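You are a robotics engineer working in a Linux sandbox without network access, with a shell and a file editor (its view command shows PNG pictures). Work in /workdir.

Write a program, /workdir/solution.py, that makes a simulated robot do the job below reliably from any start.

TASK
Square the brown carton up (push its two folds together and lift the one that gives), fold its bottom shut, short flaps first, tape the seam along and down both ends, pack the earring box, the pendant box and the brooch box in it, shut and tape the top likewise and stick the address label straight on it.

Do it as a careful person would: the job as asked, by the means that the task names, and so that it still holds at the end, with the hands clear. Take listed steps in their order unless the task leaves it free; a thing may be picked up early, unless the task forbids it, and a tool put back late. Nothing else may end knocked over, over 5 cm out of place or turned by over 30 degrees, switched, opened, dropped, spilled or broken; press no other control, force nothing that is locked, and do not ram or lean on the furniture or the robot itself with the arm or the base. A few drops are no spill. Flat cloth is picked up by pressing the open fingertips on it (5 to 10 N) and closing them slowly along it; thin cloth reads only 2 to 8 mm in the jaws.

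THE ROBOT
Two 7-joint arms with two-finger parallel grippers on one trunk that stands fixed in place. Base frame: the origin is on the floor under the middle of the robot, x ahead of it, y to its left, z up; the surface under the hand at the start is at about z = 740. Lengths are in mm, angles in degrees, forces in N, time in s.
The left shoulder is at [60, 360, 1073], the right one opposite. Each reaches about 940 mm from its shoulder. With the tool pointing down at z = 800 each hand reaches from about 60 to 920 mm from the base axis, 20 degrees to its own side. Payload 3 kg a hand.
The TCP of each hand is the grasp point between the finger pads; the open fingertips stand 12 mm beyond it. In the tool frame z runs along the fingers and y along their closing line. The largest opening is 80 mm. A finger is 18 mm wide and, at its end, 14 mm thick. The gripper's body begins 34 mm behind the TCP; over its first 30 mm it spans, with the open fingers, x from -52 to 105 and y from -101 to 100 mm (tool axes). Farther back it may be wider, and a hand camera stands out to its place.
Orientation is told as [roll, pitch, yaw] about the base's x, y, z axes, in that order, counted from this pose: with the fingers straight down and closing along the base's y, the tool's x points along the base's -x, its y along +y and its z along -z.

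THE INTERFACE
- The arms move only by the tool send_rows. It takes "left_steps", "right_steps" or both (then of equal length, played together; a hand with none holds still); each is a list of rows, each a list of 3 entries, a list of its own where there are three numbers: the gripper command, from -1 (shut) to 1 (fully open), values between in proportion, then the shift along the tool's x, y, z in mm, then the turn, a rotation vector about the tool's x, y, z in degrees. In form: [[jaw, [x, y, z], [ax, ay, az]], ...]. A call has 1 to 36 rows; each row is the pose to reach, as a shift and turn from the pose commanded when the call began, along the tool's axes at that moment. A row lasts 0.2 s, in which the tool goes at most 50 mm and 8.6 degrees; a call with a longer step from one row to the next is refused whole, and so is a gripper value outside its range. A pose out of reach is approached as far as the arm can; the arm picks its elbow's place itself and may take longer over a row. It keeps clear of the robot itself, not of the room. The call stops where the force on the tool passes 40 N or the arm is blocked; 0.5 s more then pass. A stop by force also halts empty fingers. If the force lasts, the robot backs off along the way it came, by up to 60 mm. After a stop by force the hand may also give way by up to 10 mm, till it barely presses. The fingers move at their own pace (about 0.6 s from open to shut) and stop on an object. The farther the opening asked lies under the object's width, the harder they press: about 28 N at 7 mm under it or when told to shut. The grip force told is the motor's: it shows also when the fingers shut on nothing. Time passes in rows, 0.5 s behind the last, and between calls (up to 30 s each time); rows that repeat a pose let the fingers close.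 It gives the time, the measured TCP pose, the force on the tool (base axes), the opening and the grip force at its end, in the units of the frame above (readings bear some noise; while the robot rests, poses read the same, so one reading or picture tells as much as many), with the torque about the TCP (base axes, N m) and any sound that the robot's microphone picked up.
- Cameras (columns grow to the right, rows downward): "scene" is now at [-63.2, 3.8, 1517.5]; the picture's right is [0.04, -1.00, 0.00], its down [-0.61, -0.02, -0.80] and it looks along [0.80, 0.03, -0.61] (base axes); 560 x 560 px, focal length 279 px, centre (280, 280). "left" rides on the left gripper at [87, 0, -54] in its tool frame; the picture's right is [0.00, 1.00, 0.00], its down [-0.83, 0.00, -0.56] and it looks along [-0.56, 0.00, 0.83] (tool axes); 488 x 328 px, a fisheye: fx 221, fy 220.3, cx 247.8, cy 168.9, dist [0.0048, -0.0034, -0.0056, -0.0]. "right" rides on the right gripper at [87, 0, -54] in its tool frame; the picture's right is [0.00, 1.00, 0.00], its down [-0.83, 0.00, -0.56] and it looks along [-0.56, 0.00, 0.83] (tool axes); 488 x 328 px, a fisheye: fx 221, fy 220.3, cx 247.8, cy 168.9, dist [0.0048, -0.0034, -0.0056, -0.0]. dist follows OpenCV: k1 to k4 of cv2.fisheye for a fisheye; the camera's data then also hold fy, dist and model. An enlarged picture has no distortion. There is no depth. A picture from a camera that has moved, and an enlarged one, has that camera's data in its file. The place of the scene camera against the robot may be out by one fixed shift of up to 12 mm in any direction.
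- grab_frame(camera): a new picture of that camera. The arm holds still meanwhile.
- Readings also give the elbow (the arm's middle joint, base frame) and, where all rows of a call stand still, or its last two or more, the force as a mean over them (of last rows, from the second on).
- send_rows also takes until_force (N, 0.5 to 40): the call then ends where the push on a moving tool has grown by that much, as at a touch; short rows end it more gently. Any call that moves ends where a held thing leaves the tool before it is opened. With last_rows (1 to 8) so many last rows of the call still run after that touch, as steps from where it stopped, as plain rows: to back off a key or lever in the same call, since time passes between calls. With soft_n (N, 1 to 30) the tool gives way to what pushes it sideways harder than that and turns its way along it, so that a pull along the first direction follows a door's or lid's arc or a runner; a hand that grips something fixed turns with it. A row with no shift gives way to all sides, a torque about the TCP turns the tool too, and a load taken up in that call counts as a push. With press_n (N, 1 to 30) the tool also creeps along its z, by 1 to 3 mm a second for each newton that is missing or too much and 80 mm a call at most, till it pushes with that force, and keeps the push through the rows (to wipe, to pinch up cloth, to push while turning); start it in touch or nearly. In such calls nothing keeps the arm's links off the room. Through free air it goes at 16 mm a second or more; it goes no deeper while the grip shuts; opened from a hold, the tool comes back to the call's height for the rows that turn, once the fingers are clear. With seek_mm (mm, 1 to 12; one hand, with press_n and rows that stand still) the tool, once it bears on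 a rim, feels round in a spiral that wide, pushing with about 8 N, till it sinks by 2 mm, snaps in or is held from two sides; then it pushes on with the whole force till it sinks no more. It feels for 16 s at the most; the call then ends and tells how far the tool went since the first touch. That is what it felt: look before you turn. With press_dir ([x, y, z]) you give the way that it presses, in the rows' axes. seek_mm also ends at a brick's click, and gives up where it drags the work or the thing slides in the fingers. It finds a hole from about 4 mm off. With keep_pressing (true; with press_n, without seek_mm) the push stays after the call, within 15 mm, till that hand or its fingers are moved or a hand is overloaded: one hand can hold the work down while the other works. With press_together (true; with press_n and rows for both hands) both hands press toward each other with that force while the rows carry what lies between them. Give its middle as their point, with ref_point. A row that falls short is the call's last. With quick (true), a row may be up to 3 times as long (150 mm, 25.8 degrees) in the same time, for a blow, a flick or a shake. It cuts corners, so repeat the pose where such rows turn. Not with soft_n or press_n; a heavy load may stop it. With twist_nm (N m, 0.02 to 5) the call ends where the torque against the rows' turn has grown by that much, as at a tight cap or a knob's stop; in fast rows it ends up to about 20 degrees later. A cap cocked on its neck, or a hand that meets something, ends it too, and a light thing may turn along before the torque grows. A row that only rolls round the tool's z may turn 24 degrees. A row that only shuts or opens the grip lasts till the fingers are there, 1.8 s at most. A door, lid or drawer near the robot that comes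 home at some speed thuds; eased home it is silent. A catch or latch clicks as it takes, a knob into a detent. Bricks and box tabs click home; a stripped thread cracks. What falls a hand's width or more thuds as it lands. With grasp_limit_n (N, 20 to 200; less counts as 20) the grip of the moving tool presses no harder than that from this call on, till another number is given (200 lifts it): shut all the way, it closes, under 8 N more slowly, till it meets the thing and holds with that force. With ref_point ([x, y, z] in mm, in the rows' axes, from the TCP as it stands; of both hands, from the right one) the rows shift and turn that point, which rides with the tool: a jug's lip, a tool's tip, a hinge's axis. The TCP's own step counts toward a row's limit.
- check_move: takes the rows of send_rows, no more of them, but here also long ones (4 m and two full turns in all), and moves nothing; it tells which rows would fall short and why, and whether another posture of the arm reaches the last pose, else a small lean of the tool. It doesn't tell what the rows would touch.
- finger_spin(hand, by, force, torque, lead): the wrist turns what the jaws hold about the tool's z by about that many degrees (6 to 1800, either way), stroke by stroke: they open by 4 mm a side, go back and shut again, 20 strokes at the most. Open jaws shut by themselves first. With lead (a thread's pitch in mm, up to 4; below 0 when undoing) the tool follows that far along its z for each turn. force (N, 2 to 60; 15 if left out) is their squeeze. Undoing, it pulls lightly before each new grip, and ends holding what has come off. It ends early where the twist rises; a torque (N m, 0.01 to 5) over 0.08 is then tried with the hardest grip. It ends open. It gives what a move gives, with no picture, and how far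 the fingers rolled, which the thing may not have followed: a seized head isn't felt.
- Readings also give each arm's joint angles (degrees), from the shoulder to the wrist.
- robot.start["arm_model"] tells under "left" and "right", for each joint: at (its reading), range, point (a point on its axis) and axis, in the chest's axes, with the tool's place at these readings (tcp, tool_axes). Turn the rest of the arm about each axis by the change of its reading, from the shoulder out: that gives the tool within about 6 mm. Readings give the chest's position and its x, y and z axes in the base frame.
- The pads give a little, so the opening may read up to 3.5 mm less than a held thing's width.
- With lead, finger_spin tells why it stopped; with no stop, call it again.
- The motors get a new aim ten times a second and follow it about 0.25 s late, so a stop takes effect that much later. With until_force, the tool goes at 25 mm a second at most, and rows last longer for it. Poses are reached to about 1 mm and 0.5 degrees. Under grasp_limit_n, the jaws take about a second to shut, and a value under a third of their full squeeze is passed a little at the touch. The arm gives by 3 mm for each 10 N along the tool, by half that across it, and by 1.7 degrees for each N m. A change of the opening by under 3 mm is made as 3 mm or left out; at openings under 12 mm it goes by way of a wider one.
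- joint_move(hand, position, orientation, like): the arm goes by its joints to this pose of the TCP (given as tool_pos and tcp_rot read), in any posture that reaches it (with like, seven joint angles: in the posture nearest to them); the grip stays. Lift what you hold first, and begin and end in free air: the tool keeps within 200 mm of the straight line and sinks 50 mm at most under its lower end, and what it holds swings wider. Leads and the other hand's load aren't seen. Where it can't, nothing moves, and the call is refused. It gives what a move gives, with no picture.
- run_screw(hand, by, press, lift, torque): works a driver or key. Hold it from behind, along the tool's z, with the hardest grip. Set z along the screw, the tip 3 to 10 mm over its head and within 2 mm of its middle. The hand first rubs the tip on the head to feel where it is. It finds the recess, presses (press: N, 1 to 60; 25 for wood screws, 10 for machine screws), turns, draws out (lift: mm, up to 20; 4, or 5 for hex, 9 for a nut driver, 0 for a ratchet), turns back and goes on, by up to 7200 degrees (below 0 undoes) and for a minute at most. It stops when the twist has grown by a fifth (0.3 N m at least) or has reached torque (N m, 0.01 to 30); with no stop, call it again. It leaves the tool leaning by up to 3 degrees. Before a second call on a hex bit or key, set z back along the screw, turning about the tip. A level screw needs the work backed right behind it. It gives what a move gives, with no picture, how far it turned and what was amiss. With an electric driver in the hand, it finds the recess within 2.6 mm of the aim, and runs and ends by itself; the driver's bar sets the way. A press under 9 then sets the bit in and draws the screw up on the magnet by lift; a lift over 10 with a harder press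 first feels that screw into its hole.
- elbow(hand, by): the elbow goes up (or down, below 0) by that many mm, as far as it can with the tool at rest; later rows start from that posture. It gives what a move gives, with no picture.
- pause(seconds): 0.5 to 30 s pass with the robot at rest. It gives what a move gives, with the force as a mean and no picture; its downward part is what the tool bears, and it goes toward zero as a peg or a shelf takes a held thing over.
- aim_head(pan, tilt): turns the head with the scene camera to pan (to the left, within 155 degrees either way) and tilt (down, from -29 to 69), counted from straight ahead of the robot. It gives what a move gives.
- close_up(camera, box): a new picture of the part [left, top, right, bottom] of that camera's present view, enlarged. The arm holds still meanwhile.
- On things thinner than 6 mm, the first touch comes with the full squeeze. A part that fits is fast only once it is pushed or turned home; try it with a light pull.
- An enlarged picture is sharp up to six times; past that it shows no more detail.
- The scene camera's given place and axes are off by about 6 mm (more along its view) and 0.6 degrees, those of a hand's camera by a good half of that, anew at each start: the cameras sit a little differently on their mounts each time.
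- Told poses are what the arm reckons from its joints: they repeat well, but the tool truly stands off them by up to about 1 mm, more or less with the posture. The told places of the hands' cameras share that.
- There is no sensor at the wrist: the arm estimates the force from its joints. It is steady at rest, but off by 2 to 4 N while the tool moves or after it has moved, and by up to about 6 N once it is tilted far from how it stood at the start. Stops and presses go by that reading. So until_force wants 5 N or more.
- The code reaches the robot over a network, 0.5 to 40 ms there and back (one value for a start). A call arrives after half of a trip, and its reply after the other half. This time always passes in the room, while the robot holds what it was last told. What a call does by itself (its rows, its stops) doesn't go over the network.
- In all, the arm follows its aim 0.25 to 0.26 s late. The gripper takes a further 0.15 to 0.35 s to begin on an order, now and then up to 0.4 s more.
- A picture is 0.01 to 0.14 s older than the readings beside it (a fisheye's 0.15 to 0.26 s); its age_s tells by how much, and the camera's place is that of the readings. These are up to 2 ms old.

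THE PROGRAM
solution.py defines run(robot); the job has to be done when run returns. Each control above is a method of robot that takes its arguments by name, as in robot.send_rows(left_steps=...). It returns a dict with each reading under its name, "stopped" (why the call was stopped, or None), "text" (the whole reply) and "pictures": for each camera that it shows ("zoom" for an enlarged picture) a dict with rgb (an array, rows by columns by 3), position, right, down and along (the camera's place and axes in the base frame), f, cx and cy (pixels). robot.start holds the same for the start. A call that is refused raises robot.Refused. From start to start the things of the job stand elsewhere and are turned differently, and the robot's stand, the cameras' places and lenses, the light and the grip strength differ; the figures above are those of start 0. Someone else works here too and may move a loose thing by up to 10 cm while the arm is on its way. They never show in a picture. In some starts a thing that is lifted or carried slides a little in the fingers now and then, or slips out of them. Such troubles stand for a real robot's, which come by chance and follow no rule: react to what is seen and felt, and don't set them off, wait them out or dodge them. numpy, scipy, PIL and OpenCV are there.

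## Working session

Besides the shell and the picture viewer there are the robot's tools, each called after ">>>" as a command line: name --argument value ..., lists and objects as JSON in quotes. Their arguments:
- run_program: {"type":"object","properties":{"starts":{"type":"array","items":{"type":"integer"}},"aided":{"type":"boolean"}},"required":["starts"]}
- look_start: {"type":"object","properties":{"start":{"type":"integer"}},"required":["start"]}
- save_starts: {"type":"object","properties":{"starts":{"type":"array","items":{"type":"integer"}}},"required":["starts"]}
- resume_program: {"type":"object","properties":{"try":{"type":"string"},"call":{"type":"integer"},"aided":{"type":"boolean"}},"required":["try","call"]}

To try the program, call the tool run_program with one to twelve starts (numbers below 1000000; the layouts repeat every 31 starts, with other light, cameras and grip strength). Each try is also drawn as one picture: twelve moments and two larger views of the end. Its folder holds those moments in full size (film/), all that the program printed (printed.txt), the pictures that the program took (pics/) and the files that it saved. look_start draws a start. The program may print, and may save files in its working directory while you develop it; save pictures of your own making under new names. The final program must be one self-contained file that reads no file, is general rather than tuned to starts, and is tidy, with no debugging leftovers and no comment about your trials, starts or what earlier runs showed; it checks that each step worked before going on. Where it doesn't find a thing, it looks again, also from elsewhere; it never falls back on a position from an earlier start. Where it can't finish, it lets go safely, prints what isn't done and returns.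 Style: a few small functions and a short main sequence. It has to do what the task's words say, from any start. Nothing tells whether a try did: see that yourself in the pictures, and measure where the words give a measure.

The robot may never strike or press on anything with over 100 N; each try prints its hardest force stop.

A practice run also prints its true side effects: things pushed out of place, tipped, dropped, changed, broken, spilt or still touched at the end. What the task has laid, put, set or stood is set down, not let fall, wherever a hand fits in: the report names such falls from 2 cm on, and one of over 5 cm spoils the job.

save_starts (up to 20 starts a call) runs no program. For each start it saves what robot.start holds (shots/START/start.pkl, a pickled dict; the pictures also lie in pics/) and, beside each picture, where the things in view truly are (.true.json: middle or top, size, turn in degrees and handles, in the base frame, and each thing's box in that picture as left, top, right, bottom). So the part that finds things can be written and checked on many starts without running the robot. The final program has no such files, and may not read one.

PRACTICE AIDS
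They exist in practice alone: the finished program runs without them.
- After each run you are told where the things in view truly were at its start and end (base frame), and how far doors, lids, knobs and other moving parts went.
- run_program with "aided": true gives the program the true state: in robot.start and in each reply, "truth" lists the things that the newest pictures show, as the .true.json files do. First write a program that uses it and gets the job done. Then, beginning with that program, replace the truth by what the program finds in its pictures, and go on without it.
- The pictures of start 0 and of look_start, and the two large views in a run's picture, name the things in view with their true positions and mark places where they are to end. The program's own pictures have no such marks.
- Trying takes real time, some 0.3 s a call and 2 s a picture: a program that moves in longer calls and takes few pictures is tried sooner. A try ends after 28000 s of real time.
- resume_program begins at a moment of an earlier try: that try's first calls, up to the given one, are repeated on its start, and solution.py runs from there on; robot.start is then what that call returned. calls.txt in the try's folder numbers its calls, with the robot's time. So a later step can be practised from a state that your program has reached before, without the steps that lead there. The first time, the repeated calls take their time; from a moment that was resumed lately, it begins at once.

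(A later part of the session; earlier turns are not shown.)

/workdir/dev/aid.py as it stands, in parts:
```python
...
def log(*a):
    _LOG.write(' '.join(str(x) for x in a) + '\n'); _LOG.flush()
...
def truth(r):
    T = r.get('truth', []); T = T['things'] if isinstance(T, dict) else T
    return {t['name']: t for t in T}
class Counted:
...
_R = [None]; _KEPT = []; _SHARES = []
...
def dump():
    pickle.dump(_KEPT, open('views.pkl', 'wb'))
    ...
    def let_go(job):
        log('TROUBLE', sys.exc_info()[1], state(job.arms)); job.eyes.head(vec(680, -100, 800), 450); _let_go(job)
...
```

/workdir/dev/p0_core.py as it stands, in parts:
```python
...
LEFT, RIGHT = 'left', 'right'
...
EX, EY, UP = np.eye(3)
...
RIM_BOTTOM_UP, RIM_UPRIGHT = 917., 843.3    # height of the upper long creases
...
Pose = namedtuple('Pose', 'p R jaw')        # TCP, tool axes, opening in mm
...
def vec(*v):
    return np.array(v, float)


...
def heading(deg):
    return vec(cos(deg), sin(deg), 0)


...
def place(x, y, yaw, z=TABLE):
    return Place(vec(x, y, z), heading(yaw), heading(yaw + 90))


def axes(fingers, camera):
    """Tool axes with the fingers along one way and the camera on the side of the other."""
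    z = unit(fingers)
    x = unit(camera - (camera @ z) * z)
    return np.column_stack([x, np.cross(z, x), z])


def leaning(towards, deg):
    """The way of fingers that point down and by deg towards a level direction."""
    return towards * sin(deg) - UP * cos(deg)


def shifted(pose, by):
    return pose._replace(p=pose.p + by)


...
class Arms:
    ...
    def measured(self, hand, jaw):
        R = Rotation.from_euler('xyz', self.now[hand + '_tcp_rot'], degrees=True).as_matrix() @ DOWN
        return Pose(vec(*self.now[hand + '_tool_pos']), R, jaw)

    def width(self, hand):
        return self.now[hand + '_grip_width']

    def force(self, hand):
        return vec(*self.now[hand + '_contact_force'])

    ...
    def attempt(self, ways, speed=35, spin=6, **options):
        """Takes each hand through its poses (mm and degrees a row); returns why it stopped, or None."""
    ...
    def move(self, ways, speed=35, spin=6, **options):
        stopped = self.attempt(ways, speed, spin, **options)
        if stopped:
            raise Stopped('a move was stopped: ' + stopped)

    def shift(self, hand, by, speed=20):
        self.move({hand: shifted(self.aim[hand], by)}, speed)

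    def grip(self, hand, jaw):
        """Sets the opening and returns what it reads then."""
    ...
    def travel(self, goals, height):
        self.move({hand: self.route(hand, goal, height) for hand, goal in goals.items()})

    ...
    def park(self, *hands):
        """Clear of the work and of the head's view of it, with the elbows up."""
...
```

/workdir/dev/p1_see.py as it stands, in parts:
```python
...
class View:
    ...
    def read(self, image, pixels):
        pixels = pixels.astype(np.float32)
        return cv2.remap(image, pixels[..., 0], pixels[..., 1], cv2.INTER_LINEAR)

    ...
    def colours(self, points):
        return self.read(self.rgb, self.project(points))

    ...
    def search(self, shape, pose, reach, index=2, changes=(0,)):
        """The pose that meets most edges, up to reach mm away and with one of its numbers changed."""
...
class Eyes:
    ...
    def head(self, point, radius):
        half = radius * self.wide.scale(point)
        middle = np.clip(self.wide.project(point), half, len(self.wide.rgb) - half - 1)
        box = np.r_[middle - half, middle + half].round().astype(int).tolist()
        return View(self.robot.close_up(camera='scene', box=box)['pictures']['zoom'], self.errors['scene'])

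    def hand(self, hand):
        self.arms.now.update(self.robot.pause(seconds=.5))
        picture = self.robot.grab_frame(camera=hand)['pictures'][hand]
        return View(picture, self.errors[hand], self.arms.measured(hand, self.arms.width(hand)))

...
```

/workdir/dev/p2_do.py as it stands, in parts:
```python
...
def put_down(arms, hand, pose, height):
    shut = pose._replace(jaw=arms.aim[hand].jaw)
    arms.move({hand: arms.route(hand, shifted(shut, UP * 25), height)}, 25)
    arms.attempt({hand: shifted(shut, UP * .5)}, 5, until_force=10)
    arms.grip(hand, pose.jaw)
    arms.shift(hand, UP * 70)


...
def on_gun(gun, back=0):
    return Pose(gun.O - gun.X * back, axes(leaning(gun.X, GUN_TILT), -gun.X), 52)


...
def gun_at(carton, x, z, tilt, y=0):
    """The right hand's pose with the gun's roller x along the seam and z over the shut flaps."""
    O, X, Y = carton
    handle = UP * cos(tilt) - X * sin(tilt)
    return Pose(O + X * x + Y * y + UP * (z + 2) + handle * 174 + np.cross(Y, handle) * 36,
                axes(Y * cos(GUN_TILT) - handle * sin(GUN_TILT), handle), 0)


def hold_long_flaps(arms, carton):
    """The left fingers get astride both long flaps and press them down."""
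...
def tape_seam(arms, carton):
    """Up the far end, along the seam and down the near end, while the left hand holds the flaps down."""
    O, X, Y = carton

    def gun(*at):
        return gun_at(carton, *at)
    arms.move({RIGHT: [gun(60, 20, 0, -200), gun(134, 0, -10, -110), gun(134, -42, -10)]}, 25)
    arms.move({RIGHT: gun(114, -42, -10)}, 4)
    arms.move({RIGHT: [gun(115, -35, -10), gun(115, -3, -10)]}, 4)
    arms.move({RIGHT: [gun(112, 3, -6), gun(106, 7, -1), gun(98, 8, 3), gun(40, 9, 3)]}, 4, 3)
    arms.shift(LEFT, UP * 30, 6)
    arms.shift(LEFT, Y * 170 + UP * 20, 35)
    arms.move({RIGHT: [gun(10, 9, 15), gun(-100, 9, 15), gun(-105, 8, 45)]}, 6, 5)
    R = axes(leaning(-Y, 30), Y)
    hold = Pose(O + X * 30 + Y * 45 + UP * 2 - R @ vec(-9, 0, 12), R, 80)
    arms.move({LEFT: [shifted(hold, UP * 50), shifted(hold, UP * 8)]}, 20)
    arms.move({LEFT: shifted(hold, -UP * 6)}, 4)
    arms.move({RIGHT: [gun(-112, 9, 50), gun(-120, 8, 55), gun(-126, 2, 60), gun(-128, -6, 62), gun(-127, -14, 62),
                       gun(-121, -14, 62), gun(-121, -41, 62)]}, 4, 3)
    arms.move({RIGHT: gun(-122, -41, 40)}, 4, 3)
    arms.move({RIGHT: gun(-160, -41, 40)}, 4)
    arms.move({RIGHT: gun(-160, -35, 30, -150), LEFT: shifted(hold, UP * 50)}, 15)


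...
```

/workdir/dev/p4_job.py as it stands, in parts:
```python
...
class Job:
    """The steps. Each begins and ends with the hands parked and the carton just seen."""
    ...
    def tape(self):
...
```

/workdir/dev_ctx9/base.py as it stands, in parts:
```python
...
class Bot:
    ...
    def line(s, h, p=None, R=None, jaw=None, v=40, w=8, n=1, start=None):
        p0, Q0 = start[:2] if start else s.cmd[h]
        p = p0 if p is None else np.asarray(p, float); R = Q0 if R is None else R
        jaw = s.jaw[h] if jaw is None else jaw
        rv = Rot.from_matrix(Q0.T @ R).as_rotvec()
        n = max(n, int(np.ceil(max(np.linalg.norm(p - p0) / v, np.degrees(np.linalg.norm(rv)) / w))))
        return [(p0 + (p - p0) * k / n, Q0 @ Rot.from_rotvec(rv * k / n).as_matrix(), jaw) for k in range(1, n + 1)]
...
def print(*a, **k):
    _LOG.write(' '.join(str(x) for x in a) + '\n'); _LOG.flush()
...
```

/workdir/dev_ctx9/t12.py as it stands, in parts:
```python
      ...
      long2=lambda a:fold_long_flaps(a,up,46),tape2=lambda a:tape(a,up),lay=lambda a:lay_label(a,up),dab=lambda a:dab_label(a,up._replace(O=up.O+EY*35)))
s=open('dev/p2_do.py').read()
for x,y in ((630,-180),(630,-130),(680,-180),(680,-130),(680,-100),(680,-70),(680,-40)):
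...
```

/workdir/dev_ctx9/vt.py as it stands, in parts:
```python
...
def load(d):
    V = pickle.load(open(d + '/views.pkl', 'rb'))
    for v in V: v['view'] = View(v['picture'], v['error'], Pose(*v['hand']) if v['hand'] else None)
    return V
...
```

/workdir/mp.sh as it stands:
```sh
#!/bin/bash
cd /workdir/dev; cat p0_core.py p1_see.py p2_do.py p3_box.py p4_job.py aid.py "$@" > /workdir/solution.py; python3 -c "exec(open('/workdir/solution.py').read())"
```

View /workdir/runs/064_start107/film.png

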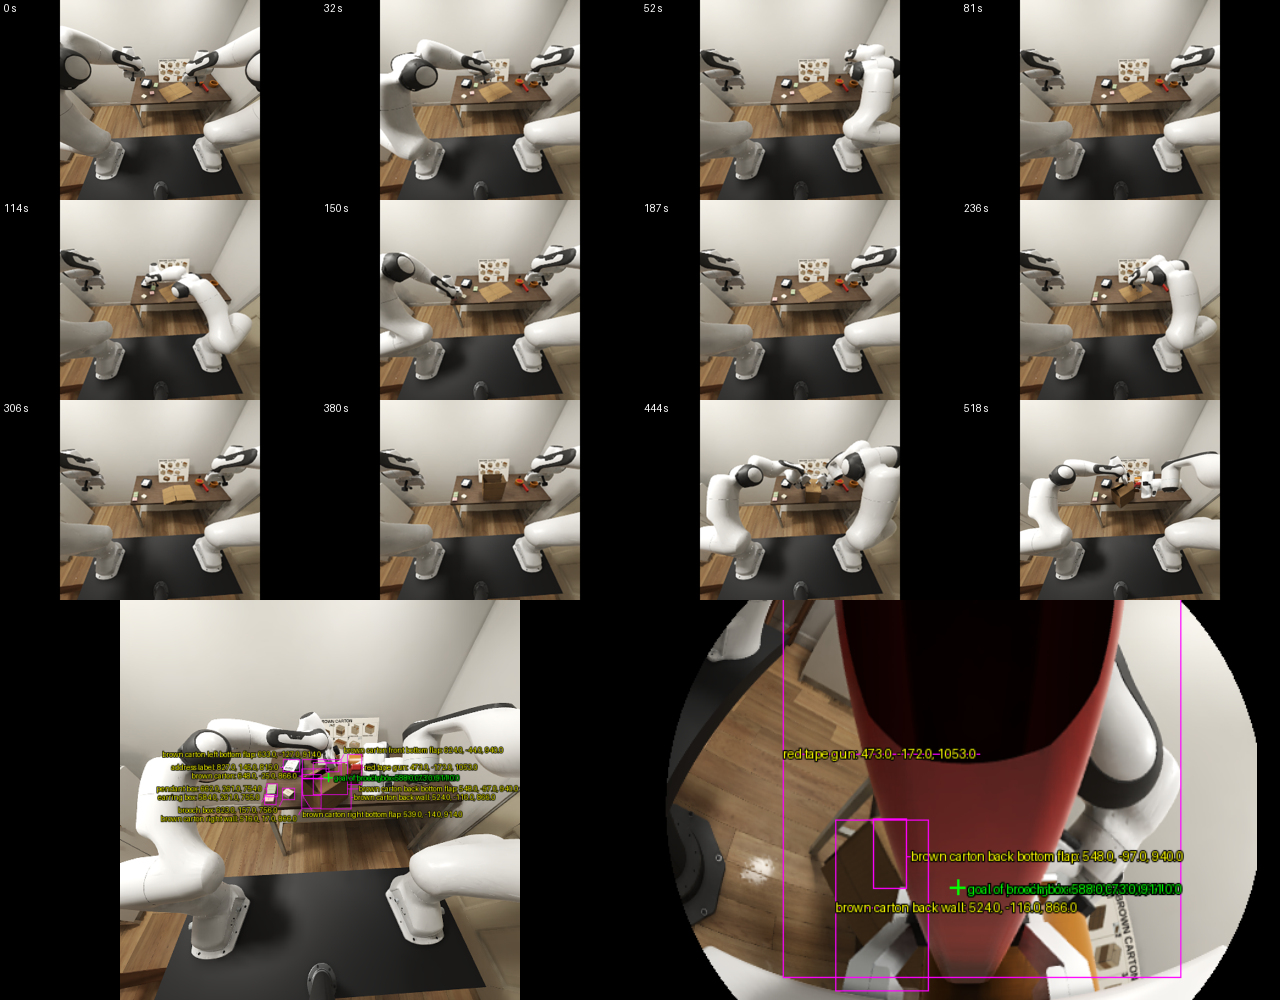

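```bash
cd /workdir && for d in runs/061*; do python3 - $d <<'E'
import re,sys
L=open(sys.argv[1]+'/log.txt').read().split('\n'); out=[]
for l in L:
    m=re.search(r'tape_seam:(\d+) .*rF\[(.*?)\]w(\d+)',l)
    if m:
        F=m[2].split()
        if m[1]=='6':
            if out: print(sys.argv[1][9:],' '.join(out))
            out=[]; F0=[int(x) for x in F]
        if m[1] in('7','8','9','10','12','17','19'): out.append('%s:%d,%d,w%s%s'%(m[1],int(F[0])-F0[0],int(F[2])-F0[2],m[3],'r'*l.count('rip')+'S'*l.count('snap')))
if out: print(sys.argv[1][9:],' '.join(out))
E
done; cat dev/t17.py; cat dev/gun.py | head -30
```

```text
start100 7:5,1,w22r 8:4,-1,w22r 9:1,11,w22rrr 10:1,12,w22 12:1,6,w22rrrrrr 17:-8,1,w22rrr 19:-7,1,w22S
start100 7:6,1,w22r 8:4,0,w22rr 9:0,12,w22rrr 10:0,12,w22 12:0,7,w22rrrrrrr 17:-9,2,w22rr 19:-6,1,w22S
start101 7:5,0,w22r 8:4,0,w22rr 9:1,13,w26rr 10:1,9,w22r 12:0,3,w22rrrrrr 17:-6,0,w22rrr 19:-4,-1,w22S
start101 7:6,0,w22r 8:5,-3,w22r 9:2,12,w26rr 10:2,13,w26 12:0,3,w22rrrrrr 17:-5,1,w22rrr 19:-3,-2,w22S
start102 7:7,1,w22r 8:5,-2,w22r 9:3,9,w22rrr 10:2,10,w22 12:1,6,w22rrrrr 17:-8,1,w22rr 19:-4,1,w22S
start102 7:3,1,w22r 8:3,0,w22r 9:-1,7,w22rrr 10:-1,8,w22 12:-1,7,w22rrrrr 17:-8,1,w22rr 19:-8,-2,w22S
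start107 7:2,2,w22 8:2,2,w22 9:1,10,w27 10:1,10,w27 12:-1,6,w24 17:-4,10,w28 19:0,11,w30
start116 7:6,-1,w22r 8:2,-1,w22r 9:2,11,w28r 10:2,12,w28 12:1,5,w22rrrrr 17:-5,0,w23rr 19:-4,-2,w23S
start122 7:5,0,w22r 8:5,1,w22r 9:1,14,w28r 10:0,14,w22r 12:0,8,w22rrrrrrr 17:-6,2,w22rrr 19:-4,-2,w22S
start122 7:7,0,w22r 8:6,0,w22r 9:3,15,w27r 10:1,14,w22r 12:1,8,w22rrrrrrr 17:-6,3,w22rrr 19:-4,-1,w22S
start94 7:7,0,w22r 8:5,-3,w22r 9:3,8,w22rrr 10:3,8,w22 12:3,7,w22rrrrrr 17:-5,-1,w22rrr 19:-2,-3,w22S
start94 7:9,-2,w22r 8:6,-3,w22rr 9:2,6,w22rrr 10:1,6,w22 12:1,4,w22rrrrrr 17:-6,0,w22rr 19:-5,-3,w22S
start95 7:8,1,w22r 8:5,-1,w22rr 9:2,6,w22rrr 10:2,7,w22 12:1,5,w22rrrrr 17:-6,1,w22rrr 19:-5,-1,w22S
start95 7:5,0,w22r 8:4,1,w22rr 9:1,8,w22rrr 10:1,9,w22 12:1,4,w22rrrrrrr 17:-7,3,w22rr 19:-4,0,w22S
start96 7:7,0,w22r 8:5,-1,w22r 9:2,12,w22rr 10:2,13,w22 12:1,7,w22rrrrrrr 17:-7,2,w22rrr 19:-5,-1,w22S
start96 7:8,-1,w22r 8:5,-2,w22rr 9:3,12,w22rr 10:3,12,w22 12:2,7,w22rrrrrrr 17:-8,0,w22rr 19:-4,-2,w22S
start97 7:7,-1,w22r 8:6,-2,w22r 9:2,8,w22rrr 10:2,9,w22 12:0,8,w22rrrrr 17:-6,0,w22rr 19:-4,1,w22S
start97 7:6,0,w22r 8:4,1,w22rr 9:2,7,w22rrr 10:2,8,w22 12:-1,5,w22rrrrr 17:-7,1,w22rr 19:-6,0,w22S
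start99 7:7,0,w22r 8:6,-1,w22r 9:4,11,w22rr 10:3,11,w22 12:2,6,w22rrrrr 17:-6,0,w22rrr 19:-5,0,w22S
start99 7:7,2,w22r 8:6,2,w22rr 9:2,8,w22rrr 10:2,8,w22 12:-1,9,w22rrrrrrr 17:-6,2,w22rr 19:-4,0,w22S
exec(open('/workdir/dev/vt.py').read())
"""near end wall, rectified: after 1st tape, after flip, at the end"""
ims=[]
for d in sys.argv[1:]:
    V=load(d); S=[(v,t) for v in V for t in v['told'] if t[0]=='standing' and v['camera']=='scene']
    shut=[(v,t) for v,t in S if len(t[1])==3]
    up=[(v,t) for v,t in S if t[3]==RIM_UPRIGHT]
    for v,t in shut[:1]+up[:1]+(shut[-1:] if len(shut)>1 else []):
        c=place(*t[1][:3],t[3]); O,X,Y=c
        a,b=np.meshgrid(np.arange(90,-90,-.75),np.arange(-20,125,.75))
        im=v['view'].colours(O-X*113.5+a[...,None]*Y-b[...,None]*UP+UP*3.5).astype(np.uint8).copy()
        for z in (0,50,100): cv2.line(im,(0,int((z+20)/.75)),(12,int((z+20)/.75)),(0,255,0))
        cv2.putText(im,d.split('start')[1],(15,15),0,.5,(255,255,255))
        ims.append(im)
sheet(ims,6,195)
def gunpose(roller,T,tilt,gu=-182):
    u=-Z*cos(tilt)-T*sin(tilt); a=np.cross(Z,T)
    w=np.cross(a,u)
    R=frame(-a,x=-u); return roller+u*gu+w*36,R
def rep(b,tag):
    T=tr(b); g=T.get('red tape gun',{})
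    print(tag,A(*b.r['right_tool_pos']),'F',b.force('right'),'T',b.r['right_ft_torque'],'w',b.r['right_grip_width'],'| L',b.force('left'),angs(b),[l for l in b.r['text'].split('\n') if 'heard' in l],[n for n in T if 'tape' in n and 'gun' not in n])
```

```bash
cd /workdir && cat > dev/e32.py <<'E'

def setup(robot):
    _R[0] = r = Counted(robot)
    r.start = {**robot.pause(seconds=.5), 'pictures': robot.grab_frame(camera='scene')['pictures']}
    job = Job(r); arms, eyes = job.arms, job.eyes
    for e, v in zip(eyes.errors.values(), ([-8.9, -1.5, -3.5, 0.3, -0.0, -0.1], [0.8, -1.2, -1.3, 0.1, -0.1, -0.3], [0.8, -1.2, 1.9, 0.3, 0.0, 0.1])): e[:] = v
    job.carton = place(632, -174, -5, RIM_BOTTOM_UP); job.angles = [45, 90, 44, 90]
    return job, arms, eyes, r
def run(robot):
    job, arms, eyes, r = setup(robot)
    def seam(arms, carton):
        gun = partial(gun_at, carton); T = -10
        arms.move({RIGHT: [gun(60, 20, 0, -200), gun(134, 0, T, -110), gun(134, -42, T)]}, 25)
        def rep(*at):
            arms.attempt({RIGHT: [gun(*at)] * 4}, 4)
            g = truth(r.last)['red tape gun']
            print(at, arms.force(RIGHT), np.round(vec(*arms.now['right_ft_torque']) * 100), arms.width(RIGHT), g['centre'], g['tilt'], [l for l in arms.now['text'].split('\n') if 'heard' in l])
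        for x in range(132, 95, -3): rep(x, -42, T)
        for z in range(-36, -5, 6): rep(106, z, T)
        raise Failed
    globals()['tape_seam'] = seam
    try: job.tape()
    except Failed: pass
    finally: dump()
E
./mp.sh e32.py
```

```text
(no output)
```

>>> resume_program --try "061_start107" --call 232 --aided true

```text
start 107: the program ran to its end; ended at 515 s after 36 calls; force stops 0; side effects: carton back bottom is still touched; carton front bottom is still touched; tape gun is still touched; picture: runs/065_start107/film.png
truly, at the start (base frame, mm): brown carton middle [683.0, -167.0, 742.0], turned -65.0 degrees; earring box middle [678.0, 63.0, 755.0], turned 5.0 degrees; brown carton inside top [642.0, -186.0, 818.0], turned -65.0 degrees; pendant box middle [831.0, 13.0, 754.0], turned -101.0 degrees; brooch box middle [623.0, 157.0, 756.0], turned -129.0 degrees; address label middle [827.0, 145.0, 815.0], turned -107.0 degrees; brown carton back bottom flap middle [667.0, -341.0, 751.0], turned to 0.0 degrees (shut 90.0, open 0.0); brown carton front bottom flap middle [602.0, -205.0, 742.0], turned to 0.0 degrees (shut 90.0, open 0.0); brown carton left bottom flap middle [591.0, -172.0, 748.0], turned to 0.0 degrees (shut 90.0, open 0.0); brown carton back wall middle [747.0, -303.0, 751.0], turned to 178.0 degrees (shut 90.0, open 0.0); label feeder middle [851.0, 138.0, 777.0], turned -107.0 degrees; brown carton left wall middle [668.0, -136.0, 748.0], turned to 2.0 degrees (shut 90.0, open 0.0); brown carton back top flap middle [827.0, -265.0, 751.0], turned to 0.0 degrees (shut 90.0, open 0.0); brown carton front top flap middle [763.0, -129.0, 742.0], turned to 0.0 degrees (shut 90.0, open 0.0);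 brown carton left top flap middle [744.0, -99.0, 748.0], turned to 0.0 degrees (shut 90.0, open 0.0)
truly, at the end (base frame, mm): brown carton middle [641.0, -99.0, 866.0], turned 175.0 degrees; earring box middle [584.0, 261.0, 755.0], turned 0.0 degrees; brown carton inside top [635.0, -176.0, 911.0], turned 175.0 degrees; pendant box middle [662.0, 261.0, 754.0], turned 90.0 degrees; brooch box middle [623.0, 157.0, 756.0], turned -129.0 degrees; address label middle [827.0, 145.0, 815.0], turned -107.0 degrees; brown carton right bottom flap middle [558.0, -171.0, 913.0], turned to 90.1 degrees (shut 90.0, open 0.0); red tape gun middle [817.0, -191.0, 1036.0], turned -173.0 degrees; brown carton right wall middle [520.0, -167.0, 866.0], turned to 87.4 degrees (shut 90.0, open 0.0); brown carton back bottom flap middle [626.0, -214.0, 917.0], turned to 90.3 degrees (shut 90.0, open 0.0); brown carton front bottom flap middle [638.0, -138.0, 917.0], turned to 90.3 degrees (shut 90.0, open 0.0); brown carton back wall middle [622.0, -252.0, 866.0], turned to 92.6 degrees (shut 90.0, open 0.0); brown carton left bottom flap middle [706.0, -180.0, 913.0], turned to 90.0 degrees (shut 90.0, open 0.0); brown carton right top flap middle [521.0, -166.0, 781.0], turned to -0.0 degrees (shut 90.0, open 0.0); brown carton back top flap middle [623.0, -251.0, 778.0], turned to 1.5 degrees (shut 90.0, open 0.0); brown carton front top flap middle [641.0, -100.0, 778.0], turned to 0.2 degrees (shut 90.0, open 0.0)
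truly, parts that move: brown carton back bottom flap turns from 90 (shut) to 0 (open) degrees: 0 at the start, 0 to 90.3 on the way, 90.3 at the end; brown carton front bottom flap turns from 90 (shut) to 0 (open) degrees: 0 at the start, 0 to 90.3 on the way, 90.3 at the end; brown carton left bottom flap turns from 90 (shut) to 0 (open) degrees: 0 at the start, 0 to 90 on the way, 90 at the end; brown carton back wall turns from 90 (shut) to 0 (open) degrees: 178 at the start, 92.6 to 178 on the way, 92.6 at the end; brown carton left wall turns from 90 (shut) to 0 (open) degrees: 2 at the start, 2 to 87.4 on the way, 87.4 at the end; brown carton back top flap turns from 90 (shut) to 0 (open) degrees: 0 at the start, -0.6 to 1.7 on the way, 1.5 at the end; brown carton front top flap turns from 90 (shut) to 0 (open) degrees: 0 at the start, 0 to 0.2 on the way, 0.2 at the end; brown carton left top flap turns from 90 (shut) to 0 (open) degrees: 0 at the start, 0 to 0 on the way, 0 at the end
(132, -42, -10) [-3.9 -0.2 -6.3] [  2.  -5. -33.] 22.1 [839.0, -193.0, 1001.0] 90 []
(129, -42, -10) [-3.2  0.9 -5.9] [ 22. -10. -23.] 22.1 [835.0, -193.0, 1000.0] 90 []
(126, -42, -10) [-1.7  0.7 -5.8] [ 20. -31. -25.] 22.1 [832.0, -192.0, 1000.0] 90 []
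(123, -42, -10) [ 0.9  0.  -4.6] [  0. -51.   3.] 22.1 [830.0, -193.0, 1001.0] 90 []
(120, -42, -10) [-0.4  0.5 -5.9] [  2. -68. -22.] 22.1 [829.0, -193.0, 1001.0] 90 []
(117, -42, -10) [ 1.   0.1 -4.3] [-11. -63. -26.] 22.4 [827.0, -192.0, 1001.0] 90 []
(114, -42, -10) [ 0.5 -1.5 -6.4] [  7. -76. -27.] 22.6 [824.0, -192.0, 1001.0] 90 ['heard: rip']
(111, -42, -10) [ 0.5  0.4 -4.6] [ -8. -91. -26.] 22.9 [821.0, -192.0, 1001.0] 90 []
(108, -42, -10) [ 0.2  0.4 -5.2] [ 13. -92. -34.] 23.4 [819.0, -192.0, 1001.0] 90 []
(105, -42, -10) [ 1.4 -0.6 -7.6] [ 45. -88. -34.] 23.7 [817.0, -191.0, 1001.0] 90 []
(102, -42, -10) [ 0.8  0.5 -6.1] [  6. -89. -23.] 24.2 [814.0, -191.0, 1001.0] 90 []
(99, -42, -10) [ 0.4  0.6 -4.8] [-13. -88. -40.] 24.4 [812.0, -191.0, 1001.0] 89 []
(96, -42, -10) [ 0.1 -0.4 -4.5] [  10. -100.  -31.] 24.7 [810.0, -191.0, 1001.0] 89 []
(106, -36, -10) [-3.8 -0.3 -4.2] [ 13. -33. -52.] 24.2 [817.0, -191.0, 1006.0] 89 []
(106, -30, -10) [-4.   0.4 -4.7] [ -1. -52. -42.] 24.2 [817.0, -191.0, 1012.0] 89 []
(106, -24, -10) [-0.3  0.3 -6. ] [ 11. -30. -15.] 24.2 [817.0, -191.0, 1018.0] 89 []
(106, -18, -10) [-1.7  0.1 -5.5] [ 17. -43. -20.] 24.2 [817.0, -191.0, 1024.0] 89 []
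(106, -12, -10) [-1.7  0.5 -4. ] [ -1. -42. -19.] 24.2 [817.0, -191.0, 1030.0] 89 []
(106, -6, -10) [-1.6  1.5 -5.1] [-17. -34. -26.] 23.9 [817.0, -191.0, 1036.0] 89 []
```

```bash
cd /workdir && python3 - <<'E'
def sub(f,a,b,n=1):
    s=open(f).read(); assert s.count(a)==n,(f,a,s.count(a)); open(f,'w').write(s.replace(a,b))
sub('dev/p2_do.py',"""    arms.move({RIGHT: [gun(60, 20, 0, -200), gun(134, 0, -10, -110), gun(134, -42, -10)]}, 25)
    arms.move({RIGHT: gun(114, -42, -10)}, 4)
    arms.move({RIGHT: [gun(115, -35, -10), gun(115, -3, -10)]}, 4)
    arms.move({RIGHT: [gun(112, 3, -6), gun(106, 7, -1), gun(98, 8, 3), gun(40, 9, 3)]}, 4, 3)
""","""    arms.move({RIGHT: [gun(60, 20, 0, -200), gun(134, 0, -3, -110), gun(134, -42, -3)]}, 25)
    arms.move({RIGHT: gun(115, -42, -3)}, 4)
    arms.move({RIGHT: gun(113, 0, -3)}, 4)
    arms.move({RIGHT: [gun(115, 21, -3), gun(106, 21, 0), gun(99, 14, 3), gun(90, 10, 3), gun(40, 10, 3)]}, 4, 3)
""")
E
python3 - <<'E'
s=open('/workdir/dev/e32.py').read(); s=s[:s.index('def run')]
open('/workdir/dev/e33.py','w').write(s+'''
def far_view(job, name='far.png'):
    arms, eyes = job.arms, job.eyes; O, X, Y = job.carton
    arms.travel({RIGHT: Pose(O + X * 150 + UP * 110, axes(leaning(-X, 0), X), 80)}, 1040)
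    v = eyes.hand(RIGHT); arms.park()
    a, b = np.meshgrid(np.arange(-90, 90, .5), np.arange(-60, 100, .5))
    P = O + X * (113.5 + np.minimum(b, 0)[..., None]) + a[..., None] * Y - np.maximum(b, 0)[..., None] * UP + UP * 2
    im = v.colours(P).astype(np.uint8).copy()
    for z in (0, 25, 50, 75): cv2.line(im, (0, 2 * z + 120), (15, 2 * z + 120), (0, 255, 0))
    h = eyes.head(O - UP * 40, 200).picture['rgb']
    cv2.imwrite(name, np.hstack([im, v.picture['rgb'][:320], cv2.resize(h, (320, 320))])[..., ::-1])
def run(robot):
    job, arms, eyes, r = setup(robot)
    try: job.tape()
    except Failed as e: print(e); job.let_go()
    far_view(job); dump()
''')
E
./mp.sh e33.py
```

```text
(no output)
```

>>> resume_program --try "061_start107" --call 232 --aided true

```text
start 107: the program ran to its end; ended at 584 s after 50 calls; force stops 0; side effects: none; picture: runs/066_start107/film.png
truly, at the start (base frame, mm): brown carton middle [683.0, -167.0, 742.0], turned -65.0 degrees; earring box middle [678.0, 63.0, 755.0], turned 5.0 degrees; brown carton inside top [642.0, -186.0, 818.0], turned -65.0 degrees; pendant box middle [831.0, 13.0, 754.0], turned -101.0 degrees; brooch box middle [623.0, 157.0, 756.0], turned -129.0 degrees; address label middle [827.0, 145.0, 815.0], turned -107.0 degrees; brown carton back bottom flap middle [667.0, -341.0, 751.0], turned to 0.0 degrees (shut 90.0, open 0.0); brown carton front bottom flap middle [602.0, -205.0, 742.0], turned to 0.0 degrees (shut 90.0, open 0.0); brown carton left bottom flap middle [591.0, -172.0, 748.0], turned to 0.0 degrees (shut 90.0, open 0.0); brown carton back wall middle [747.0, -303.0, 751.0], turned to 178.0 degrees (shut 90.0, open 0.0); label feeder middle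 [851.0, 138.0, 777.0], turned -107.0 degrees; brown carton left wall middle [668.0, -136.0, 748.0], turned to 2.0 degrees (shut 90.0, open 0.0); brown carton back top flap middle [827.0, -265.0, 751.0], turned to 0.0 degrees (shut 90.0, open 0.0); brown carton front top flap middle [763.0, -129.0, 742.0], turned to 0.0 degrees (shut 90.0, open 0.0); brown carton left top flap middle [744.0, -99.0, 748.0], turned to 0.0 degrees (shut 90.0, open 0.0)
truly, at the end (base frame, mm): brown carton middle [642.0, -100.0, 866.0], turned 175.0 degrees; earring box middle [584.0, 261.0, 755.0], turned 0.0 degrees; brown carton inside top [636.0, -176.0, 911.0], turned 175.0 degrees; pendant box middle [662.0, 261.0, 754.0], turned 90.0 degrees; brooch box middle [623.0, 157.0, 756.0], turned -129.0 degrees; address label middle [827.0, 145.0, 815.0], turned -107.0 degrees; brown carton back wall middle [623.0, -252.0, 866.0], turned to 92.6 degrees (shut 90.0, open 0.0); brown carton back bottom flap middle [626.0, -214.0, 917.0], turned to 90.2 degrees (shut 90.0, open 0.0); brown carton right bottom flap middle [559.0, -172.0, 913.0], turned to 90.0 degrees (shut 90.0, open 0.0); brown carton right wall middle [521.0, -167.0, 866.0], turned to 87.4 degrees (shut 90.0, open 0.0); brown carton back top flap middle [623.0, -251.0, 778.0], turned to 1.4 degrees (shut 90.0, open 0.0); brown carton front bottom flap middle [639.0, -138.0, 917.0], turned to 90.3 degrees (shut 90.0, open 0.0); brown carton right top flap middle [521.0, -167.0, 782.0], turned to -0.0 degrees (shut 90.0, open 0.0)
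truly, parts that move: brown carton back bottom flap turns from 90 (shut) to 0 (open) degrees: 0 at the start, 0 to 90.3 on the way, 90.2 at the end; brown carton front bottom flap turns from 90 (shut) to 0 (open) degrees: 0 at the start, 0 to 90.3 on the way, 90.3 at the end; brown carton left bottom flap turns from 90 (shut) to 0 (open) degrees: 0 at the start, 0 to 90.2 on the way, 90.2 at the end; brown carton back wall turns from 90 (shut) to 0 (open) degrees: 178 at the start, 92.6 to 178 on the way, 92.6 at the end; brown carton left wall turns from 90 (shut) to 0 (open) degrees: 2 at the start, 2 to 87.4 on the way, 87.4 at the end; brown carton back top flap turns from 90 (shut) to 0 (open) degrees: 0 at the start, -0.6 to 1.6 on the way, 1.4 at the end; brown carton front top flap turns from 90 (shut) to 0 (open) degrees: 0 at the start, -0.6 to 1 on the way, 0.1 at the end; brown carton left top flap turns from 90 (shut) to 0 (open) degrees: 0 at the start, 0 to 0 on the way, 0 at the end
the tape does not run along the seam and down the end
```

```bash
cd /workdir && cat > cl.sh <<'E'
#!/bin/bash
# log without the boxes
sed -e 's/ear:[^ ]* //; s/pen:[^ ]* //; s/bro:[0-9]*,[0-9-]*,7[56][0-9][^ ]* //; s/add:[^ ]* //; s/  */ /g' $1/log.txt | grep -E "${2:-.}" | cut -c1-${3:-190}
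E
chmod +x cl.sh; ./cl.sh runs/066_start107 "tape|TROUB"
```

```text
 see #3 r red tape gun [ 808 -602 6] err [-6.2 1.1 -0.3]
 see #6 r red tape gun [ 809 -604 7] err [-5.4 -1.1 0.7]
#11 tape:9 lF[1 -1 0]w79 rF[2 1 -4]w22 Bb=44 bro:642,-98,866/175/90 red:653,-602,999/7/1 
#15 tape_seam:6 lF[-1 0 21]w31 rF[-3 -1 -4]w22 Bt=1 bro:641,-100,866/175/90 red:824,-191,1008/164/91 
#16 tape_seam:7 lF[-1 1 21]w31 rF[0 0 -5]w23 Lw=87 bro:641,-100,866/175/90 red:809,-190,1009/162/90 
#17 tape_seam:8 lF[-1 1 21]w31 rF[1 0 -6]w23 bro:641,-100,866/175/90 red:807,-190,1051/34/90 
#18 tape_seam:9 lF[0 0 21]w31 rF[-1 1 11]w22 bro:641,-100,866/175/90 red:718,-183,1074/5/90 HEARD rip, rip 
#19 tape_seam:10 lF[0 1 -1]w29 rF[-2 2 12]w22 bro:642,-99,866/175/90 red:718,-183,1074/8/91 
#20 tape_seam:11 lF[0 0 -1]w29 rF[-2 0 12]w22 Lw=87 bro:642,-99,866/175/90 red:717,-183,1074/8/91 
#22 tape_seam:12 lF[0 0 -2]w29 rF[-3 0 -1]w23 Lw=87 bro:642,-99,866/175/90 red:468,-163,1062/-4/90 HEARD rip, rip, rip, rip rip 
#23 tape_seam:15 lF[0 1 8]w80 rF[-4 0 -1]w23 Lw=87 bro:641,-100,866/175/90 red:468,-163,1062/-4/90 
#24 tape_seam:16 lF[-5 3 31]w80 rF[-3 1 -2]w23 Lw=87 bro:642,-100,866/175/90 red:467,-163,1062/-4/90 
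#25 tape_seam:17 lF[-4 1 30]w80 rF[-4 0 -6]w23 Lw=87 bro:642,-101,866/175/90 red:413,-160,985/-5/90 
#26 tape_seam:19 lF[-4 2 30]w80 rF[-6 1 -6]w23 Lw=87 bro:642,-101,866/175/90 red:461,-164,1013/-5/90 HEARD snap 
#27 tape_seam:20 lF[-4 2 30]w80 rF[-3 1 -6]w23 Lw=87 bro:642,-101,866/175/90 red:423,-161,1013/-5/90 
#28 tape_seam:21 lF[1 1 -2]w80 rF[-3 1 -7]w23 Lw=87 bro:642,-100,866/175/90 red:436,-311,1026/-6/90 
#29 tape:13 lF[1 0 0]w80 rF[0 -2 -3]w22 Lw=87 bro:642,-100,866/175/90 red:655,-602,1000/5/1 
 tape 10
TROUBLE the tape does not run along the seam and down the end lF[1 -2 -1]w80 rF[2 -1 2]w80 Lw=87 bro:642,-100,866/175/90 add:827,145,815/-107/0
```

View /workdir/runs/066_start107/far.png

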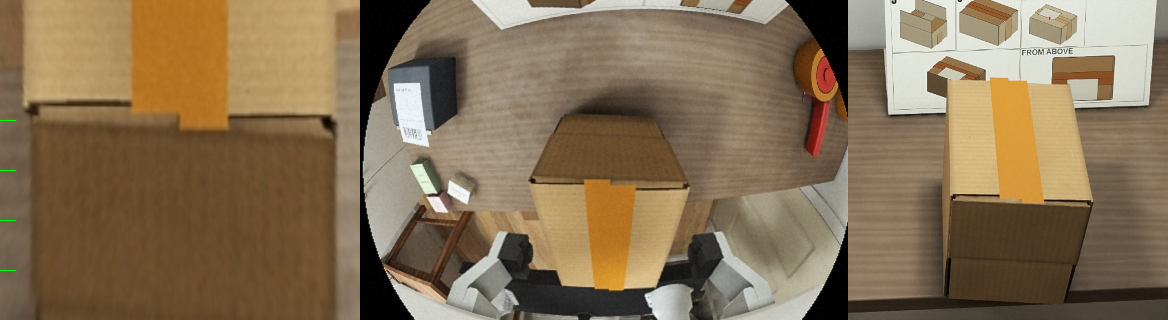

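```bash
cd /workdir && python3 - <<'E'
exec(open('/workdir/dev/vt.py').read())
V=load('runs/066_start107'); v=V[1]; t=v['truth']['red tape gun']; print(t)
a=heading(t['yaw']); w=np.cross(UP,a); h=vec(*t['handles'][0]); O=h+a*228.5-w*36
ims=[]
for z in (785,794):
    U,W=np.meshgrid(np.arange(-300,30,.33),np.arange(125,-25,-.33))
    im=v['view'].colours(O*[1,1,0]+U[...,None]*a+W[...,None]*w+UP*z).astype(np.uint8).copy()
    for u in range(-300,30,20): cv2.line(im,(int((u+300)/.33),0),(int((u+300)/.33),10),(0,255,0)); cv2.putText(im,str(u),(int((u+300)/.33)-12,24),0,.35,(0,255,0))
    for k in range(-20,125,20): cv2.putText(im,str(k),(0,int((125-k)/.33)+3),0,.35,(0,255,0))
    ims.append(im)
cv2.imwrite('m.png',np.vstack(ims)[...,::-1])
E
```

```text
{'name': 'red tape gun', 'centre': [814.0, -603.0, 769.0], 'size': [307.0, 125.0, 58.0], 'yaw': 6.0, 'tilt': 0, 'foot_top_z': [740.0, 798.0], 'handles': [[723.0, -630.0, 769.0]]}
```

View /workdir/m.png

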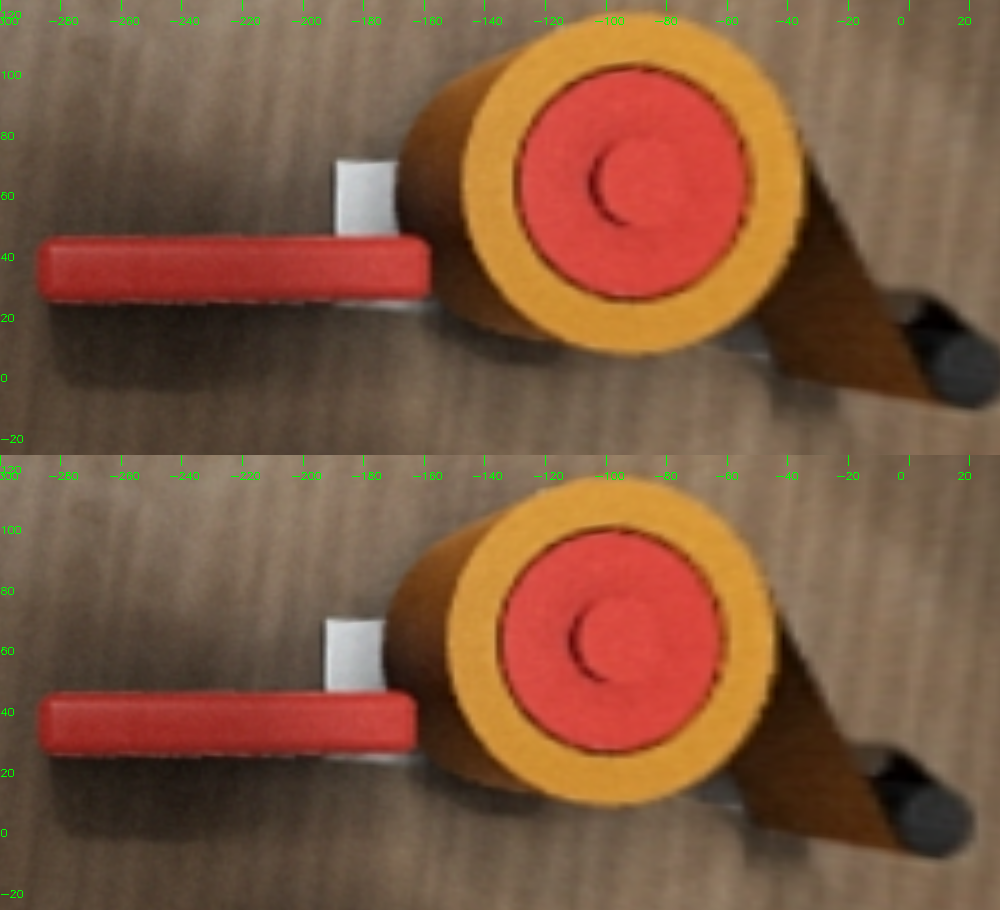

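```bash
cd /workdir && python3 - <<'E'
s=open('/workdir/dev/e32.py').read(); s=s[:s.index('def run')]
open('/workdir/dev/e34.py','w').write(s+'''
def torque(arms):
    return Rotation.from_matrix(arms.measured(RIGHT, 0).R @ arms.aim[RIGHT].R.T).as_rotvec(degrees=True) / 1.7
def run(robot):
    job, arms, eyes, r = setup(robot); carton = job.carton; O, X, Y = carton
    hold_long_flaps(arms, carton)
    for back, push, y in ((8, 0, -45), (3, 9, 0), (3, 9, 45)):
        g = eyes.gun(); home = on_gun(g, back)._replace(jaw=40)
        arms.move({RIGHT: shifted(home, UP * 35)}, 20); arms.move({RIGHT: home}, 5)
        c0 = truth(r.last)['red tape gun']['centre']
        home = shifted(home, g.X * push); arms.move({RIGHT: home}, 3)
        if y > 0: arms.move({RIGHT: [shifted(home, g.X * k)._replace(jaw=0) for k in (1, 2, 3, 4)]}, 25)
        arms.grip(RIGHT, 0); t = truth(r.last)['red tape gun']
        print('variant', back, push, c0, t['centre'], t['yaw'], 'u', (arms.measured(RIGHT, 0).p - t['centre']) @ g.X - 139, arms.width(RIGHT))
        arms.shift(RIGHT, UP * 15, 8)
        aside = Pose(vec(620, home.p[1], 1000), home.R, 0); arms.move({RIGHT: aside}, 25)
        T = 0; gun = lambda x, z, t=T, dy=0: shifted(gun_at(carton, x, z, t, y + dy), UP * (back if not push else -3))
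        arms.move({RIGHT: [gun(60, 20, 0, -200), gun(134, 0, T, -110), gun(134, -42, T)]}, 25)
        t0 = torque(arms) @ Y
        def rep(*at):
            arms.attempt({RIGHT: [gun(*at)] * 2}, 4)
            t = truth(r.last)['red tape gun']
            print(at, 'F %.1f' % ((t0 - torque(arms) @ Y) / .174), arms.width(RIGHT), t['tilt'], [l for l in arms.now['text'].split('\\n') if 'heard' in l])
        for x in (122, 118, 114, 110, 106): rep(x, -42)
        for z in (-30, -18, -6): rep(106, z)
        arms.move({RIGHT: [gun(150, -6), gun(150, 60), gun(60, 60, 0, -200), aside]}, 15)
        put_down(arms, RIGHT, on_gun(g), 0)
    dump()
''')
E
./mp.sh e34.py
```

```text
(no output)
```

>>> resume_program --try "061_start107" --call 232 --aided true

```text
start 107: the program ran to its end; ended at 617 s after 86 calls; force stops 0; side effects: carton back bottom is still touched; carton front bottom is still touched; picture: runs/067_start107/film.png
truly, at the start (base frame, mm): brown carton middle [683.0, -167.0, 742.0], turned -65.0 degrees; earring box middle [678.0, 63.0, 755.0], turned 5.0 degrees; brown carton inside top [642.0, -186.0, 818.0], turned -65.0 degrees; pendant box middle [831.0, 13.0, 754.0], turned -101.0 degrees; brooch box middle [623.0, 157.0, 756.0], turned -129.0 degrees; address label middle [827.0, 145.0, 815.0], turned -107.0 degrees; brown carton back bottom flap middle [667.0, -341.0, 751.0], turned to 0.0 degrees (shut 90.0, open 0.0); brown carton front bottom flap middle [602.0, -205.0, 742.0], turned to 0.0 degrees (shut 90.0, open 0.0); brown carton left bottom flap middle [591.0, -172.0, 748.0], turned to 0.0 degrees (shut 90.0, open 0.0); brown carton back wall middle [747.0, -303.0, 751.0], turned to 178.0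 degrees (shut 90.0, open 0.0); label feeder middle [851.0, 138.0, 777.0], turned -107.0 degrees; brown carton left wall middle [668.0, -136.0, 748.0], turned to 2.0 degrees (shut 90.0, open 0.0); brown carton back top flap middle [827.0, -265.0, 751.0], turned to 0.0 degrees (shut 90.0, open 0.0); brown carton front top flap middle [763.0, -129.0, 742.0], turned to 0.0 degrees (shut 90.0, open 0.0); brown carton left top flap middle [744.0, -99.0, 748.0], turned to 0.0 degrees (shut 90.0, open 0.0)
truly, at the end (base frame, mm): brown carton middle [642.0, -99.0, 866.0], turned 175.0 degrees; earring box middle [584.0, 261.0, 755.0], turned 0.0 degrees; pendant box middle [662.0, 261.0, 754.0], turned 90.0 degrees; brooch box middle [623.0, 157.0, 756.0], turned -129.0 degrees; address label middle [827.0, 145.0, 815.0], turned -107.0 degrees; brown carton right bottom flap middle [558.0, -170.0, 913.0], turned to 90.1 degrees (shut 90.0, open 0.0); brown carton right wall middle [521.0, -166.0, 866.0], turned to 87.4 degrees (shut 90.0, open 0.0); brown carton back bottom flap middle [625.0, -213.0, 917.0], turned to 90.3 degrees (shut 90.0, open 0.0); brown carton front bottom flap middle [639.0, -137.0, 917.0], turned to 90.3 degrees (shut 90.0, open 0.0); red tape gun middle [815.0, -602.0, 769.0], turned 7.0 degrees; brown carton right top flap middle [521.0, -165.0, 781.0], turned to -0.0 degrees (shut 90.0, open 0.0); parcel tape roll middle [805.0, -775.0, 764.0], turned 0.0 degrees; brown carton front top flap middle [642.0, -99.0, 778.0], turned to 0.3 degrees (shut 90.0, open 0.0); carton leaflet middle [1006.0, -245.0, 873.0], turned -90.0 degrees
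truly, parts that move: brown carton back bottom flap turns from 90 (shut) to 0 (open) degrees: 0 at the start, 0 to 90.3 on the way, 90.3 at the end; brown carton front bottom flap turns from 90 (shut) to 0 (open) degrees: 0 at the start, 0 to 90.3 on the way, 90.3 at the end; brown carton left bottom flap turns from 90 (shut) to 0 (open) degrees: 0 at the start, 0 to 90.1 on the way, 90.1 at the end; brown carton back wall turns from 90 (shut) to 0 (open) degrees: 178 at the start, 92.6 to 178 on the way, 92.6 at the end; brown carton left wall turns from 90 (shut) to 0 (open) degrees: 2 at the start, 2 to 87.4 on the way, 87.4 at the end; brown carton back top flap turns from 90 (shut) to 0 (open) degrees: 0 at the start, -0.6 to 1.7 on the way, 1.4 at the end; brown carton front top flap turns from 90 (shut) to 0 (open) degrees: 0 at the start, 0 to 2.1 on the way, 0.3 at the end; brown carton left top flap turns from 90 (shut) to 0 (open) degrees: 0 at the start, 0 to 0 on the way, 0 at the end
variant 8 0 [814.0, -603.0, 769.0] [814.0, -602.0, 769.0] 7.0 u -183.76946476627353 22.1
(122, -42) F 0.0 22.1 91 []
(118, -42) F 2.4 22.1 91 []
(114, -42) F 2.7 22.1 91 []
(110, -42) F 3.0 22.6 91 []
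(106, -42) F 3.1 22.9 91 []
(106, -30) F 2.3 23.1 90 []
(106, -18) F 2.5 23.1 90 []
(106, -6) F 2.2 23.1 90 []
variant 3 9 [823.0, -601.0, 769.0] [823.0, -601.0, 769.0] 7.0 u -169.28910825194325 22.1
(122, -42) F 1.4 22.1 90 []
(118, -42) F 3.3 22.1 90 []
(114, -42) F 3.4 22.6 90 ['heard: rip']
(110, -42) F 3.8 22.9 90 []
(106, -42) F 4.0 23.4 90 []
(106, -30) F 3.5 23.4 89 ['heard: rip']
(106, -18) F 3.0 23.4 89 []
(106, -6) F 2.8 23.4 89 []
variant 3 9 [820.0, -601.0, 769.0] [823.0, -600.0, 769.0] 8.0 u -169.68581894318663 22.1
(122, -42) F 2.8 22.1 88 []
(118, -42) F 3.5 22.1 88 []
(114, -42) F 3.6 22.6 88 []
(110, -42) F 3.9 22.9 88 []
(106, -42) F 4.1 23.4 88 []
(106, -30) F 3.4 23.4 87 []
(106, -18) F 3.5 23.4 87 []
(106, -6) F 3.5 23.4 87 []
```

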